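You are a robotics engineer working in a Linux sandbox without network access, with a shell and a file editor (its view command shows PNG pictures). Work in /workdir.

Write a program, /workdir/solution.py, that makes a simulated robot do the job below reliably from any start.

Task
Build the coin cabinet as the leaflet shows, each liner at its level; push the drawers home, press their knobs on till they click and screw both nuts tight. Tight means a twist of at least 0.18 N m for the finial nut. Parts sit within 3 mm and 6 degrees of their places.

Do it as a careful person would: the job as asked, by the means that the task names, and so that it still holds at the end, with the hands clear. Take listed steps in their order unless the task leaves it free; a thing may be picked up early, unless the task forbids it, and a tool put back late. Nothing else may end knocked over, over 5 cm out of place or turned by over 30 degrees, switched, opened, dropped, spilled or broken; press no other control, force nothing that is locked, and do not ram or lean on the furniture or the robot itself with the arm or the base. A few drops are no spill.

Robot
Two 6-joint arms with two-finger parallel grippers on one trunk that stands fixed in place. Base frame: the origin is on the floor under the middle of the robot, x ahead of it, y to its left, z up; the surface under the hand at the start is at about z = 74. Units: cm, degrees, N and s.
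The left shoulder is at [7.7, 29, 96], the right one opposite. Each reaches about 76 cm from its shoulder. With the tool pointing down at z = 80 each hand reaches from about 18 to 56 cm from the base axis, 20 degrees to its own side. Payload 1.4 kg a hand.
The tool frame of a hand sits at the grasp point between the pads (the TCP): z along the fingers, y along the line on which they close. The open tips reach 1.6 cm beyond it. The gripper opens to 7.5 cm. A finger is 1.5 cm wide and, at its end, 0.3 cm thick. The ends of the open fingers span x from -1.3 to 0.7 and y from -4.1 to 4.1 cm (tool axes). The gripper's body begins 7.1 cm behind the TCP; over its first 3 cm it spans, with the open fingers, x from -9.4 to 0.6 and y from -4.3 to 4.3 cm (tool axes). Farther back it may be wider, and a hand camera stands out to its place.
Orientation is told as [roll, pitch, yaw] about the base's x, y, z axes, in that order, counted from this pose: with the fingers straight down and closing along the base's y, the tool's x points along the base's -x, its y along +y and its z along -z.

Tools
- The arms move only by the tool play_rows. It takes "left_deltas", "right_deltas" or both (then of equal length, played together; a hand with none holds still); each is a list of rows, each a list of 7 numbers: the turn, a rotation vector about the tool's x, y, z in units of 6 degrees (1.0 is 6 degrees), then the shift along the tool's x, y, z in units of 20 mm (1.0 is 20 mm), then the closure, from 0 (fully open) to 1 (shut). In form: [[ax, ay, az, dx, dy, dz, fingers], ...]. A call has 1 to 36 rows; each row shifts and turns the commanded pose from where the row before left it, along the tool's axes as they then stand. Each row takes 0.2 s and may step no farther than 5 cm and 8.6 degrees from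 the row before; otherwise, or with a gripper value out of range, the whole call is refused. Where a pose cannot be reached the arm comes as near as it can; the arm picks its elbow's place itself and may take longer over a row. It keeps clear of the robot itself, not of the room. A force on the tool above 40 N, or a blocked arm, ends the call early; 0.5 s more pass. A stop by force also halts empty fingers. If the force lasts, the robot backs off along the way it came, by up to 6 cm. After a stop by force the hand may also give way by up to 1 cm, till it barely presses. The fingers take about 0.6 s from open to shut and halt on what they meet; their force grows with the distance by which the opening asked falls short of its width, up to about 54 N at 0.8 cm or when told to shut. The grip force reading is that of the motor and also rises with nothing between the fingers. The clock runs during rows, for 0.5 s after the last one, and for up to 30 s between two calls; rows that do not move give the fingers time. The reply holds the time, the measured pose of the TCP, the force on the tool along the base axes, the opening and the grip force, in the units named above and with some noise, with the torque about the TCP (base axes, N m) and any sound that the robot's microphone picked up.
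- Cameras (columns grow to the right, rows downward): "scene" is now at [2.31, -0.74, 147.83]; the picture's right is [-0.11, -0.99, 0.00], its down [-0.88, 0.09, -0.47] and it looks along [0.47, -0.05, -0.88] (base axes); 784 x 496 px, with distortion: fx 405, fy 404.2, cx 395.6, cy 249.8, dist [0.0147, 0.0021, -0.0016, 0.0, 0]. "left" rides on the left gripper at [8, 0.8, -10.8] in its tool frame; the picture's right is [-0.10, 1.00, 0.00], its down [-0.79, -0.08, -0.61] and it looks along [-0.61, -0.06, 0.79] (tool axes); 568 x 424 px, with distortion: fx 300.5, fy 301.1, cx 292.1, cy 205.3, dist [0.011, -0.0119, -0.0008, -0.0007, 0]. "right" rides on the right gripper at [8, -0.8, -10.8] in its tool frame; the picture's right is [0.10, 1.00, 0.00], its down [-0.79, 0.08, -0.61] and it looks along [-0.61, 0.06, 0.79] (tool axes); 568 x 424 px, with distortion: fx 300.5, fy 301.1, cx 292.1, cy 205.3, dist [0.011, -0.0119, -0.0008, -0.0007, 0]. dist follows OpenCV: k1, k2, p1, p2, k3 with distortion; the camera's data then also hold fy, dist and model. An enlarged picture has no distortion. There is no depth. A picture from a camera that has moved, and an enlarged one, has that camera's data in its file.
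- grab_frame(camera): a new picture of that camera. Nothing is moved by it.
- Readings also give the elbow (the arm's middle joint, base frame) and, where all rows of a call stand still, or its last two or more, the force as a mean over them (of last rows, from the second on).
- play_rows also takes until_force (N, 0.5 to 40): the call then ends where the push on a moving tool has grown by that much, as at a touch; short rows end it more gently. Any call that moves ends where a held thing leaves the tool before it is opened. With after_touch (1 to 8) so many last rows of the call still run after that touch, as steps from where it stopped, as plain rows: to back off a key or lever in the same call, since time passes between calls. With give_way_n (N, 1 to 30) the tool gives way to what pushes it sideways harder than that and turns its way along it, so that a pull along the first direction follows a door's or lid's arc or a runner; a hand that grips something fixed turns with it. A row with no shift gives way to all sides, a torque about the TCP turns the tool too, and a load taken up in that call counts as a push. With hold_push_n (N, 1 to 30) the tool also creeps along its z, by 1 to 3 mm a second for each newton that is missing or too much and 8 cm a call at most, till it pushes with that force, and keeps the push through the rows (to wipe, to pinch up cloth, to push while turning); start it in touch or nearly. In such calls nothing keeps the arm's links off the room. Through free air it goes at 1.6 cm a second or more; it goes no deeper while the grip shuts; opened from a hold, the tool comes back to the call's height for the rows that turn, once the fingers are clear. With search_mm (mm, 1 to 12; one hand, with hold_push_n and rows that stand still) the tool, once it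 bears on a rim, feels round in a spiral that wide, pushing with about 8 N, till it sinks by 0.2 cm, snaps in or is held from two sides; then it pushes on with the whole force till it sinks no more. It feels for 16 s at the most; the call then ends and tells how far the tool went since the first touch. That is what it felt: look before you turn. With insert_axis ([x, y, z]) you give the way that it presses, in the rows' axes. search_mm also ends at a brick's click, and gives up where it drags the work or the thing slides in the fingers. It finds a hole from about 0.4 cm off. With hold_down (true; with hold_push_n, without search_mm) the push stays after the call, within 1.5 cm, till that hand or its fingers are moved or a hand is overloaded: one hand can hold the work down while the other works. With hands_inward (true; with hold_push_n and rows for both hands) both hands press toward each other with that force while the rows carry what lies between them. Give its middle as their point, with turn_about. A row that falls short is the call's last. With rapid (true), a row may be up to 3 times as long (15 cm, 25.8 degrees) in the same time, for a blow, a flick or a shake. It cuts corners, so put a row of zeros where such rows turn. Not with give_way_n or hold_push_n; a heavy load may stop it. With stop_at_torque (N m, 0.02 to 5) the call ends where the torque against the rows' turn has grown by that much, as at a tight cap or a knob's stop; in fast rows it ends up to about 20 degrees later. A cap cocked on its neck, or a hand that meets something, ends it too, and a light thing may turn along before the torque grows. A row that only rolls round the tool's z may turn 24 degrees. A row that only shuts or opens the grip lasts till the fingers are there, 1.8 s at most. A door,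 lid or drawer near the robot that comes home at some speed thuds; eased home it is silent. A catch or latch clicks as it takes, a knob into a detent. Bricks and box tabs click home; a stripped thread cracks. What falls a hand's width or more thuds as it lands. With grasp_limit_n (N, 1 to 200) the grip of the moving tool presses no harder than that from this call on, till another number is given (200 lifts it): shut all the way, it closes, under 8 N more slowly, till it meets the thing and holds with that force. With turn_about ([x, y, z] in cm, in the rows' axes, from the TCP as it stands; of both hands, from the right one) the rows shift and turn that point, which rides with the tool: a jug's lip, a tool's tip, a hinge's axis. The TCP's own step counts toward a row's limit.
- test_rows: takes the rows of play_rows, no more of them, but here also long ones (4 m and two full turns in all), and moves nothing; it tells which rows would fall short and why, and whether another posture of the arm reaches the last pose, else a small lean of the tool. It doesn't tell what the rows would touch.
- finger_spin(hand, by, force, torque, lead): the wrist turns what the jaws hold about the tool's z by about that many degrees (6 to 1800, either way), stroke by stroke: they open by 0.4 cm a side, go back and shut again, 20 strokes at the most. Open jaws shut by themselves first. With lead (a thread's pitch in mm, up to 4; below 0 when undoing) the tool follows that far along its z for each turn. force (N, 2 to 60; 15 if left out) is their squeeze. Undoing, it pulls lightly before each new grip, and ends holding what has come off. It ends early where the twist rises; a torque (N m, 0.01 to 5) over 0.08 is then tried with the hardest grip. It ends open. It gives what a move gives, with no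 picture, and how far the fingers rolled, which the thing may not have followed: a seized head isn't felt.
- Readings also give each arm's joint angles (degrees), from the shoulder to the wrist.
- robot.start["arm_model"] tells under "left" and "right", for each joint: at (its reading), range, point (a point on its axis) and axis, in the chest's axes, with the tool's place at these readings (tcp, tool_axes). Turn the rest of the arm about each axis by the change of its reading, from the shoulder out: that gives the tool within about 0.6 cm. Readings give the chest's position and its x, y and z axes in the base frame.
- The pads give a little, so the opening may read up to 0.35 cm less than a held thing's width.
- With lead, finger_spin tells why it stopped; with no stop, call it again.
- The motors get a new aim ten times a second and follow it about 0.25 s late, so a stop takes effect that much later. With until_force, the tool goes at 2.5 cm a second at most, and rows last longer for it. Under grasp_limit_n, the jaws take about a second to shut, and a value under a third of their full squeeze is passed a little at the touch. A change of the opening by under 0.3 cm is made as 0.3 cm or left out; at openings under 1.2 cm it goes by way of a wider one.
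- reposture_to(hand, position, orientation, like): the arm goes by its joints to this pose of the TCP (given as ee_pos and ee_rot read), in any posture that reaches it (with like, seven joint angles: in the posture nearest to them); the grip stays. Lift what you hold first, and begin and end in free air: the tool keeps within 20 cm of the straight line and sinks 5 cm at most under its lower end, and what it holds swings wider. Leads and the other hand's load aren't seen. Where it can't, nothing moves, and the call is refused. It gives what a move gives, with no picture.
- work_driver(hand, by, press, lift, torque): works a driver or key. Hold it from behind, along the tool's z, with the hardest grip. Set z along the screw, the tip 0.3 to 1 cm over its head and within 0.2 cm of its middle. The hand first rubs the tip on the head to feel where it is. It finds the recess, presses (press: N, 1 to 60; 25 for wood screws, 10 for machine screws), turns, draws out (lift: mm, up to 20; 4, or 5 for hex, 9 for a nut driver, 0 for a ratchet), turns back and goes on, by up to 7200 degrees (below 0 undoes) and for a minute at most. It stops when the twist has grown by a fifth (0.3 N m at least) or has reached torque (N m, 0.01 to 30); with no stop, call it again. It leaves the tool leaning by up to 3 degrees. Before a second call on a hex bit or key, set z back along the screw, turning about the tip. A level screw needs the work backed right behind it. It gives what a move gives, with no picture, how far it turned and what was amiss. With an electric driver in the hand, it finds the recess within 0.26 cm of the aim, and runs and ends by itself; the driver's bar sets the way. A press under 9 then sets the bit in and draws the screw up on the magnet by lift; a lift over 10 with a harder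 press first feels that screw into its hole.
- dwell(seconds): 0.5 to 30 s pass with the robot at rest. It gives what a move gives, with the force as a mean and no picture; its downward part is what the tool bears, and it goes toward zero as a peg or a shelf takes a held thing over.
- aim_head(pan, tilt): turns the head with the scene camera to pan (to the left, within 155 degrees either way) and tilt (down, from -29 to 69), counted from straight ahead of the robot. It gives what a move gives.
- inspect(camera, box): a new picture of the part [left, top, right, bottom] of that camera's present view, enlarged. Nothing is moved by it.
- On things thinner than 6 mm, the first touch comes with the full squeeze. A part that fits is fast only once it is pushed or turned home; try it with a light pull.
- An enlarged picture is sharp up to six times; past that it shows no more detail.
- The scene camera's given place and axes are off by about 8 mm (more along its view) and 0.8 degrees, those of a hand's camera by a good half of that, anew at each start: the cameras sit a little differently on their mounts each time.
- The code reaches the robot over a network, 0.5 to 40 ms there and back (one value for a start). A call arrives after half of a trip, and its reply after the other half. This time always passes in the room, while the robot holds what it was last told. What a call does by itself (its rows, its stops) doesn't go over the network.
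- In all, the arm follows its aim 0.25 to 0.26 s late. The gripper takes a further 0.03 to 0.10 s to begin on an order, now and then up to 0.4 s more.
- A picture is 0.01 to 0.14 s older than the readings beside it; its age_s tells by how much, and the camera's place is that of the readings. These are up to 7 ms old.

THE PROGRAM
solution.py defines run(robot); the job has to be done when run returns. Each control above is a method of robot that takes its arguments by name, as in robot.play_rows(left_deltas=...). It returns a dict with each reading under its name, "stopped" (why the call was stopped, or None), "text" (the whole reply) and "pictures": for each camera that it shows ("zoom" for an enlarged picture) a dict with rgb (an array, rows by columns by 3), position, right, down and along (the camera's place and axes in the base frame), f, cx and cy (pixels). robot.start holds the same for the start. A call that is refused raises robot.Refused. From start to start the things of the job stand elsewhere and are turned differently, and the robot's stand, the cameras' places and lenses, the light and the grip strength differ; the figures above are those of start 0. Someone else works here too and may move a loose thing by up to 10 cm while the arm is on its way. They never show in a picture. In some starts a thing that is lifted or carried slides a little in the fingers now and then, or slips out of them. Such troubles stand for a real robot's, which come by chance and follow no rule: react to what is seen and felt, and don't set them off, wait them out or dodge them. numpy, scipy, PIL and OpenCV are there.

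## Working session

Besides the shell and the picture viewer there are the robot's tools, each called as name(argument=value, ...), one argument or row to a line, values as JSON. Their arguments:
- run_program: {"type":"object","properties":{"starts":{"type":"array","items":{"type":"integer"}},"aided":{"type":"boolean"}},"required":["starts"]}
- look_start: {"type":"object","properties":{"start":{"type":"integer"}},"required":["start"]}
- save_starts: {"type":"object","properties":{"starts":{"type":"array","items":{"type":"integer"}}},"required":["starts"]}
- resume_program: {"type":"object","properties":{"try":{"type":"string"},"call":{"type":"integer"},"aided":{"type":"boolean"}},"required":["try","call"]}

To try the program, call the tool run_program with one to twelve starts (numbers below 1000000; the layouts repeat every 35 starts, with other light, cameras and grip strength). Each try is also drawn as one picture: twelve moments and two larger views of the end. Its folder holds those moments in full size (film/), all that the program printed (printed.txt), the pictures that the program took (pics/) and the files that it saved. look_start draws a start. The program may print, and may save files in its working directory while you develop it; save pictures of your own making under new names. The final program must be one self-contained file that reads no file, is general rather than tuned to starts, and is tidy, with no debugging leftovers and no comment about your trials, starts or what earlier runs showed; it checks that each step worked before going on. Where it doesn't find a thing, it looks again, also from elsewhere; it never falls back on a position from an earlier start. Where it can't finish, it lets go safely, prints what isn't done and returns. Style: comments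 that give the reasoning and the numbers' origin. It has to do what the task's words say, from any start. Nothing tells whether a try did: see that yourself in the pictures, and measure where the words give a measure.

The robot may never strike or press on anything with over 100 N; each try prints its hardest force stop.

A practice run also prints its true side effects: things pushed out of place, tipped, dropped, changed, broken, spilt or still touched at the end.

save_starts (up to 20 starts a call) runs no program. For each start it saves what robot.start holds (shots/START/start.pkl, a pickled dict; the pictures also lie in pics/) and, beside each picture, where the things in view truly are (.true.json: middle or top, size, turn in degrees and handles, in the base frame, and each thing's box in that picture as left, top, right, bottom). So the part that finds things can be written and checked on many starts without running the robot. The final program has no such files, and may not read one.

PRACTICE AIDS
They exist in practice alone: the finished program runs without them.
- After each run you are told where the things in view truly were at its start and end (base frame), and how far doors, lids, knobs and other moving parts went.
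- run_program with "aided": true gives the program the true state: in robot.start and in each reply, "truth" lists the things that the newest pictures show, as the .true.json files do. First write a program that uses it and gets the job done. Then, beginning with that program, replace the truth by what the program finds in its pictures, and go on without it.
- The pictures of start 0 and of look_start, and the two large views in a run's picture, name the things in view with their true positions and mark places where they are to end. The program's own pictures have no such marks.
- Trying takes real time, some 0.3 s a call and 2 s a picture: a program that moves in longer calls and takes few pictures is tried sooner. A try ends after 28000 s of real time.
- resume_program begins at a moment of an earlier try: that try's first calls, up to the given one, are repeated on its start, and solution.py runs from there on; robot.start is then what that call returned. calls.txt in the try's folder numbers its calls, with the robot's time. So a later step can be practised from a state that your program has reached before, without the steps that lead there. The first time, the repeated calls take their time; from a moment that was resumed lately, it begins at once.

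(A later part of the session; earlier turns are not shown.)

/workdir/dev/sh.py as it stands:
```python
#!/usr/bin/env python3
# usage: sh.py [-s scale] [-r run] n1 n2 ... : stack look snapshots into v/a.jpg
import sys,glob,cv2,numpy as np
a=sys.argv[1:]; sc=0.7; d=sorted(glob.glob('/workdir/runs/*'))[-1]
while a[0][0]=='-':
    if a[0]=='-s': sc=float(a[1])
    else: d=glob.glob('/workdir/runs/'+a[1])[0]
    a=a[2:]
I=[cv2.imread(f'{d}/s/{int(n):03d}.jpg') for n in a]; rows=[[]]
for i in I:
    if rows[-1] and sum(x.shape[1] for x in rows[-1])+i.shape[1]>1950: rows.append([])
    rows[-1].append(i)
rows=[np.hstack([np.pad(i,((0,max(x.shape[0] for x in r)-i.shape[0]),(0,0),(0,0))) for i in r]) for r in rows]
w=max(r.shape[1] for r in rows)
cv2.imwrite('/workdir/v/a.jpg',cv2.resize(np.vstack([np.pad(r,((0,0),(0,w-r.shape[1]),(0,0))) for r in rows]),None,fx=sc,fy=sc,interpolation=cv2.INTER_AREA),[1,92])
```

```bash
cd /workdir; A=1 W=190 dev/l 043_start19 1340 1470 | cut -c1-190 | grep -v "^ *[0-9]* *spot\|^[0-9]* travel\|   step" | head -90
```

```text
1350  look #124 c1388 True [0.82, 0.79, 0.76] right [-0.15 0.12 0.1 0.16 0.09 0.52] left [ 0.04 0. 0. -0.01 -0.2 0.02] 
1351       plinth [ 0.08 0.02 0. -0. -0. -0.11] 0.74/241 1.00/22 0.90/214 1.00/5 0.91/159 
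1352       drawer 4 [-0.01 0.01 -0. 0.1 -0.38 -0.3 ] 0.95/105 0.94/128 0.56/79 0.81/177 0.73/169 
1353       knob 1 [-0.04 0. -0.1 0.08 -0.04 0.13] 0.95/19 0.78/47 1.00/9 0.79/22 0.00/0 | 65 75 80 80 88 81 68 89 78
1354   pin: depth 0.48 astray 0.19
1355   press 4 [ 0.08 -0.01 0. ] [-6.2 -3. 2.7] 
1356   press 6 [ 0.13 -0.08 -0.1 ] [-5.4 2.8 1.3] 
1357   press 8 [ 0.12 -0.22 -0.44] [-8.6 1.6 1.1] 
1358   press 10 [ 0.11 -0.4 -0.65] [-9.1 1. 3.2] 
1359   press 12 [-0.01 -0.71 -1. ] [-9.8 1.4 7.2] 
1360  look #125 c1398 True [0.74, 0.59, 0.72] right [ 0.22 -0.13 -0.08 -0.11 0.05 -0.89] left [-0.06 -0.02 0.01 -0.02 0.2 -0.04] 
1361       plinth [ 0. -0.23 0. 0.04 -0.07 2.51] 0.81/251 0.90/226 0.90/70 
1362       drawer 4 [-0.56 -0.19 0.01 0.09 -0.61 -0.42] 0.83/107 0.70/110 0.82/191 | 56 91 82 93 74 76 67 92
1363   pulled -0.571324262340779
1364  look #126 c1405 True [0.87, 0.84, 0.8] right [-0.02 -0.01 -0.05 -0.07 0.06 0.04] left [ 0.01 0.01 -0. 0.12 -0.07 -0.09] 
1365       plinth [-0.02 -0.03 0. -0.01 -0. -0.22] 0.62/190 1.00/21 0.81/201 0.00/0 0.76/90 
1366       drawer 4 [-1.37 -0.03 -0.01 -0.15 0.41 1.11] 0.90/115 0.82/127 0.84/140 0.98/258 0.85/205 
1367       knob 1 [-0.03 -0.02 -0.01 -0.03 -1.59 -0.06] 0.84/16 0.58/36 0.90/9 1.00/37 0.00/0 | 74 65 86 75 74 82 72 93
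1368   line up: miss 1.13 [ 1.09 -0.07 -0.01 0.67 1.64 -1.76]
1369  look #127 c1413 True [0.77, 0.7, 0.76] right [-0.05 0.03 -0. 0.06 -0.02 0.28] left [ 0.02 0. -0. 0.01 -0.04 -0.01] 
1370       plinth [ 0.02 -0.01 0. -0.01 -0.02 -0.14] 0.53/163 1.00/22 0.81/198 0.00/0 0.87/90 
1371       drawer 4 [-1.18 -0.11 -0.02 -0.07 -0.34 1.41] 0.67/82 0.79/114 0.71/127 0.92/261 0.97/235 
1372       knob 1 [ 0.05 -0. -0.06 0.03 -0. 0.03] 0.84/16 0.77/48 0.89/8 0.97/29 0.00/0 | 71 68 83 82 79 76 74 94
1373   line up: miss 1.07 [ 1.05 -0.04 -0.01 0.07 0.55 -1.21]
1374  look #128 c1419 True [0.82, 0.66, 0.83] right [ 0.09 -0.06 -0.06 -0.08 -0.05 -0.23] left [-0.03 0. 0.01 0.01 0.07 0. ] 
1375       plinth [-0.04 0.01 0. -0.03 -0.03 -0.01] 0.54/157 1.00/22 0.85/212 0.00/0 0.71/60 
1376       drawer 4 [-0.91 -0.12 -0.05 -0.05 -0.54 0.96] 0.64/77 0.78/109 0.70/131 0.88/263 0.80/200 
1377       knob 1 [ 0.01 0. -0.04 -0.02 -2.72 -0.05] 0.89/17 0.98/60 0.70/7 0.94/33 0.00/0 | 76 66 77 83 92 72 74 91 81
1378   line up: miss 1.08 [ 1.03 -0.01 0.03 -0.05 -1.54 -2.73]
1379  look #129 c1425 True [0.74, 0.86, 0.79] right [-0.04 0.04 -0. -0.01 -0.11 0.07] left [ 0.05 0.01 -0.01 0.01 -0.19 0.04] 
1380       plinth [ 0.1 -0.01 0. 0. 0.01 0.03] 0.52/146 0.00/0 0.87/215 0.78/7 0.80/51 
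1381       drawer 4 [-0.68 -0.06 0.03 0.1 0.46 0.11] 0.74/75 0.88/106 0.73/144 0.90/270 0.98/248 
1382       knob 1 [ 0.01 -0.02 -0.02 0.03 -1.16 0.06] 0.84/16 0.97/58 0.80/12 1.00/47 0.00/0 | 73 67 67 86 92 74 90 74 83
1383   line up: miss 0.62 [ 0.58 -0.01 -0.1 -0.08 -1.55 -1.1 ]
1393  look #130 c1441 True [0.83, 0.71, 0.86] right [-0.1 0.07 0.06 0.1 0. 0.2 ] left [ 0.04 0.01 -0.01 -0.02 -0.08 0.05] 
1394       plinth [0.07 0.02 0. 0.01 0.01 0.16] 0.60/176 0.80/68 0.84/204 0.00/0 0.99/67 
1395       drawer 4 [ 0.89 0.13 0.05 0.05 0.5 -0.95] 0.84/96 0.94/133 0.65/124 0.93/275 0.97/234 
1396       knob 1 [-0.05 0.01 -0.01 0.09 -3.54 0.22] 0.88/15 1.00/51 0.89/8 0.96/24 0.00/0 | 73 65 82 86 81 79 70 86 85
1397   pin: depth 0.44 astray 0.14
1398   press 4 [ 0.18 -0.13 -0.66] [ 1.6 3.6 -0.6] 
1399   press 6 [ 0.49 -0.17 -1.37] [-1.4 2.5 -0.7] 
1400  look #131 c1448 True [0.51, 0.43, 0.75] right [ 0.1 -0.04 -0.02 -0.17 -0.21 -0.15] left [ 0.01 -0.01 -0.02 -0.06 0.02 0.05] 
1401       plinth [-0.95 0.08 0.01 0.02 0.05 0.28] 0.62/187 0.86/208 0.81/83 
1402       drawer 4 [ 0.13 -0.11 0.46 0.45 2.1 1.22] 0.43/47 0.59/110 0.95/231 | 77 77 76 62 67 80 78 74
1403   pulled 1.0173608706545156
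1404  look #132 c1455 True [0.78, 0.8, 0.79] right [ 0.1 -0.02 -0.1 0.01 0.05 -0.26] left [-0.06 -0.02 -0. 0. 0. -0.05] 
1405       plinth [-0.11 -0.03 0. -0.01 -0. -0.19] 0.50/145 1.00/17 0.86/208 0.00/0 0.67/51 
1406       drawer 4 [-1.01 -0.15 0.11 -0.01 -0.17 0.46] 0.85/95 0.89/104 0.79/166 0.92/283 1.00/246 
1407       knob 1 [ 0.01 0. -0.07 -0.03 -2.14 -0.1 ] 0.95/18 0.98/60 0.64/7 0.95/35 0.00/0 | 79 65 76 68 86 84 76 85
1408   line up: miss 1.20 [ 1.02 -0.02 0.04 0.61 -8.57 -7.49]
1409  look #133 c1463 False [0.54, 0.55, 0.6] right [-0.15 0.03 0.08 0.14 0.05 0.33] left [ 0.02 0.02 0.03 -0.01 0.11 0.06] 
1410       plinth [ 0.07 -0.01 0. 0.02 -0.02 0.21] 0.42/126 0.61/17 0.83/199 0.00/0 0.88/21 
1411       drawer 4 [-0.71 0.06 -0.04 0.07 0.05 -0.64] 0.29/38 0.26/39 0.26/57 0.24/74 0.56/134 
1412       knob 1 [ 0.03 -0.05 0.04 0.22 3.06 0.51] 0.95/20 0.98/64 0.88/7 1.00/34 0.93/14 | 48 51 86 69 75 53 84 84 84
1413  look #134 c1463 True [0.57, 0.5, 0.47] right [-0.1 0.04 0.09 0.26 0.24 0.12] left [0.02 0.03 0.04 0.05 0. 0.03] 
1414       plinth [ 0.1 -0.01 0. 0.09 -0.04 0.16] 0.50/150 0.62/18 0.84/206 1.00/9 0.49/36 
1415       drawer 4 [ 3.29 -0.08 -0.72 -1.15 0.73 -5.65] 0.81/48 0.47/43 0.47/87 0.66/154 0.33/53 
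1416       knob 1 [ 0.06 -0.06 0.03 0.47 4.73 1.03] 0.95/20 0.95/61 0.88/7 1.00/33 1.00/15 | 39 58 0 63 73 50 79 77 74
1417   line up: miss 3.84 [-3.6 0.26 0.73 1.77 4.04 8.38]
1418  look #135 c1470 False [0.54, 0.58, 0.58] right [-0.03 0.01 -0.11 -0.22 -0.27 0.24] left [ 0. -0.01 -0.03 0.06 -0.05 -0.04] 
1419       plinth [-0.03 -0. 0. -0.02 -0. -0.07] 0.40/123 1.00/21 0.72/181 1.00/12 0.22/35 
1420       drawer 4 [ 0.52 0.12 -0.03 0.02 0.03 0.8 ] 0.37/30 0.27/28 0.28/45 0.29/70 0.37/88 
1421       knob 1 [-0.05 0.04 0.05 0.1 -1.56 0.23] 0.95/21 0.92/67 0.87/13 0.98/53 0.00/0 | 26 67 42 45 55 79 67 84
1422  look #136 c1470 False [0.47, 0.56, 0.55] right [-0.03 0.03 -0.11 -0.19 -0.34 0.29] left [ 0.02 -0. -0.05 0.12 -0.13 -0.08] 
1423       plinth [-0.07 -0. 0.02 -0.15 0.13 -0.19] 0.36/111 1.00/22 0.70/174 1.00/16 0.24/38 
1424       drawer 4 [ 0.93 0.13 -0.23 -2.12 -0.14 -5.16] 0.23/18 0.21/21 0.49/53 0.32/52 0.30/64 
1425       knob 1 [-0.06 0.01 0.06 0.4 -1.24 0.89] 0.95/21 0.92/61 1.00/14 0.98/52 0.00/0 | 14 54 46 53 71 78 64 83
1426 TROUBLE knob 4 the knob 1 or its place is not seen 
```

```bash
cd /workdir; A=1 W=170 dev/l 043_start16 1290 1500 | cut -c1-170 | grep -v "^[0-9]* travel\|   step\|spot [a-mo-z]" | head -110; ls runs/043_start16 runs/043_start16/film; tail -c 1500 runs/043_start16/printed.txt
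```

```text
1290  closed 0.87
1291  look #144 c1381 True [0.93] right [ 0.06 0.01 0.13 0.01 -0.14 -0.05] 
1292       right tray [ 1.84 0.98 -0. 0. -0.01 -4.12] 0.93/413 0.97/1111 | 99 64 89 57 94 97
1293 DRAW 0.42485061759740006
1294 === CHECKPOINT nut 1 call 1381 real 2367 t 1696.4
1295 choose {0: (-0.4258850368147322)}
1296 TAKE nut 1 right score -0.4 tcp [0.18 0. 2.1 ] z [-0.5 0. -0.87] x [ 0.87 0. -0.5 ] to [44.61 6.83 89.26] -138
1298  look #145 c1386 True [0.81, 0.75, 0.71] right [0.1 0.25 0.15 0.39 0. 0.74] 
1299       nut 1 [ 0.22 -0.51 -0.13 0.27 0. -3.61] 0.97/59 0.87/169 0.00/0 | 88 94
1300  look #146 c1390 True [0.68, 0.89, 0.77] right [ 0.01 0. -0.02 -0.03 0.02 0.08] 
1301       nut 1 [-0.08 0.06 -0.03 0.01 -0.02 -0.02] 1.00/44 0.63/87 0.00/0 | 87 97
1302  at grip, miss [-0.08 0.04 -0.02 -0.49 0.18 -0.51] opening 4.40
1303  closed 2.49
1304       REPLY play_rows stopped in row 5 (right hand): the held thing left the tool; the commanded pose is now the measured one {'stopped in row 5 (right hand)': 'the 
1305 TROUBLE nut 1 the right arm stopped in row 5 (right hand): the held thing left the tool; the commanded pose is now the measured one 
1309    spot nut 2 [ 45.85 -21.75 74.81] -15 1.0 68 False
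1310   brass [ 44.39 -25.83] [('nut', '0.81', array([0., 0., 1.])), ('nut', '0.80', array([0.7, 0.7, 0. ])), ('nut', '0.80', array([-0.5, -0.9, 0. ]))]
1311    spot nut 1 [ 44.47 -25.83 74.82] -9 0.99 68 False
1312    spot nut 1 [ 43.55 -26.4 76.11] -137 0.43 36 False
1313    spot nut 1 [ 44.8 -24.82 76.11] -118 0.4 34 False
1314    spot nut 1 [ 44.53 -24.73 76.11] 77 0.46 39 False
1315    spot nut 1 [ 43.66 -26.55 76.09] 87 0.57 32 False
1316 choose {0: (-0.3942612342900369)}
1317 TAKE nut 1 right score -0.4 tcp [-0.18 0. 2.1 ] z [ 0.5 0. -0.87] x [-0.87 0. -0.5 ] to [44.6 6.97 89.2 ] 41
1319  look #147 c1417 True [0.94] right [ 0.02 0.06 0.16 0.21 -0.02 0.11] 
1320       nut 1 [ 0.04 -0.02 -0.12 0.03 0.08 0.17] 1.00/64 0.95/189 0.86/6 | 92 98
1321  at grip, miss [-0.04 0.05 0.03 0.01 0.03 0.11] opening 4.00
1322  closed 2.46
1323 PUT nut 1 right [44.6 6.97 89.2 ] 0
1324       REPLY play_rows stopped in row 6 (right hand): the held thing left the tool; the commanded pose is now the measured one {'stopped in row 6 (right hand)': 'the 
1325 TROUBLE nut 1 the right arm stopped in row 6 (right hand): the held thing left the tool; the commanded pose is now the measured one 
1329    spot nut 2 [ 45.88 -21.73 74.8 ] -15 1.0 68 False
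1330   brass [ 40.7 -23.34] [('nut', '0.83', array([0., 1., 0.])), ('nut', '0.82', array([0., 0., 1.])), ('nut', '0.82', array([-0., -1., 0.]))]
1331    spot nut 1 [ 40.53 -24.01 76.08] 88 0.77 47 False
1332    spot nut 1 [ 40.68 -23.33 74.79] 0 0.59 37 False
1333    spot nut 1 [ 40.52 -22.25 76.11] -88 0.51 45 False
1334    spot nut 1 [ 40.23 -22.29 76.09] -73 0.51 45 False
1335    spot nut 1 [ 40.71 -24. 76.08] -84 0.69 43 False
1336 choose {0: (-0.9373288299739275)}
1337 TAKE nut 1 left score -0.9 tcp [0.62 0. 1.99] z [-0.71 0. -0.71] x [-0.71 0. 0.71] to [44.63 7.01 89.2 ] -139
1339  look #148 c1449 False [0.68, 0.67, 0.65] left [ 0.05 0.2 -0.17 0.57 0.08 0.43] 
1340       nut 1 [-0.15 -0.21 -0.01 0.08 -0.01 -2.67] 0.61/33 0.54/83 0.56/27 | 84 87
1341  look #149 c1449 True [0.85, 0.83, 0.85] left [ 0.04 0.2 -0.17 0.55 0.08 0.42] | 83 87
1342    spot nut 1 [ 40.48 -23.26 74.85] 1 0.53 155 False
1343    spot nut 1 [ 41.41 -23.17 76.07] 179 0.57 216 False
1344    spot nut 1 [ 41.47 -23.09 76.01] -177 0.58 220 False
1345    spot nut 1 [ 41.45 -22.94 75.99] -171 0.56 216 False
1346    spot nut 1 [ 41.32 -22.65 75.99] -150 0.5 183 False
1347    spot nut 1 [ 40.69 -22.16 76.24] 63 0.49 157 False
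1348    spot nut 1 [ 40.51 -22.67 76.07] -94 0.54 163 False
1349    spot nut 1 [ 40.89 -22.27 76.06] 53 0.45 134 False
1350    spot nut 1 [ 40.23 -22.42 76.03] -55 0.5 143 False
1351    spot nut 1 [ 40.11 -21.64 76.04] -79 0.57 166 False
1352    spot nut 1 [ 39.57 -22.75 76.04] -24 0.63 244 False
1353    spot nut 1 [ 39.55 -22.8 76.04] -26 0.62 240 False
1354    spot nut 1 [ 39.52 -22.84 76.04] -24 0.61 234 False
1355    spot nut 1 [ 39.46 -22.82 76.13] 175 0.57 143 False
1356    spot nut 1 [ 39.42 -23.03 76.12] 5 0.53 148 False
1357    spot nut 1 [ 39.47 -23.45 76.04] 13 0.54 155 False
1358    spot nut 1 [ 39.68 -23.75 76.07] 45 0.54 168 False
1359    spot nut 1 [ 40.03 -24.11 76.08] -106 0.59 147 False
1360    spot nut 1 [ 40.04 -24.07 76.1 ] -112 0.63 165 False
1361    spot nut 1 [ 40.31 -24.23 76.08] 83 0.61 154 False
1362    spot nut 1 [ 40.49 -24.18 76.09] -95 0.52 132 False
1363    spot nut 1 [ 40.93 -24. 76.01] -82 0.55 172 False
1364    spot nut 1 [ 41.17 -23.7 76.1 ] -53 0.51 164 False
1365    spot nut 1 [ 41.53 -23.08 76.02] 175 0.55 140 False
1366    spot nut 1 [ 41.47 -23.23 76.01] -174 0.56 208 False
1367 TROUBLE nut 1 the nut 1 is not where or as it was 
1371    spot nut 1 [ 40.14 -23.88 76.1 ] -110 0.62 34 False
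1372    spot nut 2 [ 45.81 -21.67 74.79] -15 1.0 68 False
1373 choose {0: -inf, 1: (-0.5022842002683838)}
1374 TAKE nut 2 right score -0.5 tcp [0.18 0. 2.1 ] z [-0.5 0. -0.87] x [ 0.87 0. -0.5 ] to [44.55 7.06 89.2 ] -139
1376  look #150 c1472 True [0.93] right [-0.04 -0.06 0.05 -0.23 0.23 -0.1 ] 
1377       nut 2 [-0.05 -0.05 -0.08 -0.01 -0.04 -0.01] 0.86/38 0.92/129 0.95/59 | 85 98 86 100 92
1378  at grip, miss [-0.08 0.01 0.02 -0.02 0.04 -0.08] opening 4.40
1379  closed 2.49
1380 PUT nut 2 right [44.48 7.15 89.2 ] 0
1382  watch left from [-21.16 -8.98 2.74] sine 0.75 [(0.23), (0.32), (0.96)]
1384  look #151 c1485 True [0.89, 0.77, 0.88] right [-0.08 0.04 -0.04 -0.05 0.1 0.27] left [-0.04 -0.06 0.11 -0.05 -0.27 -0.27] 
1385       plinth [ 0.06 -0.07 0. 0.09 0.02 0.13] 0.77/20 0.65/13 0.76/204 0.10/1 0.81/80 
1386       top [ 0.01 -0.07 0.07 0.27 0.01 -0.17] 0.93/398 0.93/267 0.86/293 0.98/296 0.97/394 
1387       nut 2 [ 0. 0.01 0.05 -0.2 0.97 0.12] 1.00/45 0.97/116 0.79/26 0.75/85 0.97/29 | 88 51 52 58 77 94 86 99
1388   line up: miss 0.34 [-0.3 0.08 0.1 -1. 1.42 0.62]
1400  look #152 c1504 True [0.87, 0.87, 0.89] right [-0.02 -0.01 0.14 -0.06 -0.03 0.06] left [-0.04 0.03 0.01 -0.06 -0.02 0.09] 
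1401       plinth [-0.04 0.05 0. 0.06 -0. 0.06] 0.96/23 1.00/10 0.83/222 0.50/2 0.56/50 
1402       top [-0.01 0.01 0. -0.04 -0.01 -0.01] 0.93/377 0.91/300 0.89/274 1.00/244 0.96/354 
1403       nut 2 [ 0.02 -0.01 -0.03 -0.05 0.19 0.03] 0.83/38 0.93/87 0.84/16 0.95/59 1.00/12 | 86 50 68 53 91 89 83 100
1404   fed in: off 0.15
1405  look #153 c1512 True [0.84, 0.8, 0.82] right [-0.03 -0.04 -0.09 -0.16 0.14 0.07] left [-0.02 0.01 -0.01 0. -0.01 0.02] 
1406       plinth [-0.02 -0.02 0. 0.03 -0.01 -0.03] 0.80/33 0.00/0 0.83/221 0.75/3 0.40/34 
1407       top [ 0. 0.01 0.01 -0.1 -0.04 0.04] 0.95/432 0.83/80 0.88/274 0.99/106 0.97/371 
1408       nut 2 [-0.02 0.09 -0.15 -1.07 1.39 -0. ] 0.89/56 0.82/181 0.97/39 0.93/149 1.00/21 | 90 54 71 56 82 91 78 100
1409  placed nut 2 True off 0.11 [ 0.01 -0.11 -0. -1. 1.23 -0.24]
1410 === CHECKPOINT screw 1 call 1512 real 2518 t 1813.7
1411 SCREW left 234
1414  look #154 c1518 True [0.94] left [ 0.22 -0.07 -0.05 -0.31 -0.34 0.1 ] 
1415       nut 2 [ 0.03 0.02 -0.04 0.33 0.04 1.66] 1.00/58 0.99/156 0.87/59 | 90 93 95 96 99 42
1416  at grip, miss [-0.06 -0. -0.02 0.12 0.35 0.29] opening 4.40
1417  closed 2.49
1418   stroke 233 False [-0.27 -0.26 0.02] [-0.19 0.02 0.12] 2.49 z 0.61
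1419  closed 2.52
1420   stroke 233 False [-0.07 -0.07 0.03] [-0.16 0.13 0.12] 2.52 z 0.55
1421  closed 2.55
1422   stroke 233 False [-0.07 0.12 0.07] [-0.13 0.1 0. ] 2.55 z 0.48
1423  closed 2.55
1424   stroke 233 False [0.02 0.14 0.02] [-0.13 0.12 0.19] 2.55 z 0.42
1425  closed 2.49
1426   stroke 233 False [0.14 0.22 0.07] [-0.21 0.04 0.13] 2.49 z 0.35
1427  closed 2.52
runs/043_start16:
calls.txt
ck_back.pkl
ck_draw_left.pkl
ck_draw_right.pkl
ck_drawer_1.pkl
ck_drawer_2.pkl
ck_drawer_3.pkl
ck_drawer_4.pkl
ck_end.pkl
ck_knob_1.pkl
ck_knob_2.pkl
ck_knob_3.pkl
ck_knob_4.pkl
ck_left_side.pkl
ck_left_tray.pkl
ck_liner_1.pkl
ck_liner_2.pkl
ck_liner_3.pkl
ck_liner_4.pkl
ck_nut_1.pkl
ck_nut_2.pkl
ck_plinth.pkl
ck_push_1.pkl
ck_push_2.pkl
ck_push_3.pkl
ck_push_4.pkl
ck_right_side.pkl
ck_screw_1.pkl
ck_survey.pkl
ck_top.pkl
ck_turn.pkl
dbg.txt
film
film.png
pics
printed.txt
s
solution.py

runs/043_start16/film:
00_0s.png
01_70s.png
02_158s.png
03_319s.png
04_620s.png
05_845s.png
06_1041s.png
07_1422s.png
08_1766s.png
09_2030s.png
10_2066s.png
11_2114s.png
nut 1: the right arm stopped in row 5 (right hand): the held thing left the tool; the commanded pose is now the measured one
nut 1: the right arm stopped in row 6 (right hand): the held thing left the tool; the commanded pose is now the measured one
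nut 1: the nut 1 is not where or as it was
nut 2: no hand can bring the nut 1 to its place
nut 2: no hand can bring the nut 1 to its place
nut 2: the nut 1 is not where or as it was
nut 2: no hand can bring the nut 1 to its place
nut 2: no hand can bring the nut 1 to its place
nut 2: no hand can bring the nut 1 to its place
nut 2: no hand can bring the nut 1 to its place
nut 2: no hand can bring the nut 1 to its place
not done: nut 2
```

```bash
cd /workdir; A=1 W=170 dev/l 043_start16 1440 1500 | cut -c1-150 | grep -v "^[0-9]* travel\|   step\|spot [a-mo-z]" | grep -v "spot nut.* 0\.[0-5][0-9]* [0-9]* False" | head -30; grep -o "look #1[56][0-9] c[0-9]*" runs/043_start16/dbg.txt | tail -3; python3 dev/sh.py -r 043_start16 -s 0.7 148 $(grep -o "look #[0-9]*" runs/043_start16/dbg.txt | tail -3 | head -1 | tr -dc 0-9)
```

```text
1440   stroke 24 True [ 0.16 0.24 -0.1 ] [-0.07 0.13 0.05] 2.46 z 0.00
1441  look #155 c1589 True [0.87, 0.94] left [ 0.25 -0.05 -0.14 -0.18 -0.35 0.14] 
1442       top [ 0.02 -0.04 -0.02 0.13 -0.11 -0.03] 0.94/289 0.96/51 0.96/358 
1443       nut 2 [-0.02 0.02 -0.09 -0.17 -0.11 -0. ] 0.93/42 0.88/127 0.71/15 | 93 86 91 98 46
1444   nut True [ 0.02 -6.57 -0.09]
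1445 === CHECKPOINT nut 2 call 1589 real 2716 t 2015.1
1446 choose {1: -inf}
1447 TROUBLE nut 2 no hand can bring the nut 1 to its place 
1451    spot nut 1 [ 40.23 -23.96 76.1 ] -111 0.64 35 False
1452 choose {1: -inf}
1453 TROUBLE nut 2 no hand can bring the nut 1 to its place 
1456    spot nut 1 [ 40.26 -23.97 76.1 ] -113 0.66 39 False
1457 choose {1: (-2.564143060555031)}
1458 TAKE nut 1 left score -2.6 tcp [-0.62 0. 1.99] z [ 0.71 0. -0.71] x [ 0.71 -0. 0.71] to [45.51 19.87 89.2 ] -78
1460  look #156 c1629 False [0.67, 0.65, 0.62] left [-0. 0.14 -0.17 0.41 0.09 0.16] 
1461       nut 1 [-0.18 -0.27 -0.05 0.06 -0.02 -1.67] 0.74/37 0.58/84 0.37/26 | 84 95
1462  look #157 c1629 True [0.88] left [-0.01 0.14 -0.18 0.46 0.12 0.28] | 85 96
1464    spot nut 1 [ 41.46 -22.9 76.05] -176 0.61 248 False
1465    spot nut 1 [ 41.46 -22.9 76.05] 176 0.61 247 False
1467    spot nut 1 [ 40.72 -22.25 76.21] 69 0.62 203 False
1468    spot nut 1 [ 40.65 -22.24 76.22] 74 0.6 194 False
1469    spot nut 1 [ 40.66 -22.23 76.24] 65 0.6 196 False
1471    spot nut 1 [ 40.06 -22.21 76. ] -73 0.61 220 False
1478    spot nut 1 [ 39.57 -23.53 76.11] 41 0.6 216 False
1480    spot nut 1 [ 39.83 -23.89 76.12] -120 0.63 177 False
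1488 TROUBLE nut 2 the nut 1 is not where or as it was 
1492    spot nut 1 [ 39.89 -23.8 76.12] 63 0.61 35 False
1493 choose {1: -inf}
1494 TROUBLE nut 2 no hand can bring the nut 1 to its place 
1497    spot nut 1 [ 39.91 -23.81 76.12] 65 0.62 34 False
look #157 c1629
look #158 c1719
look #159 c1732
```

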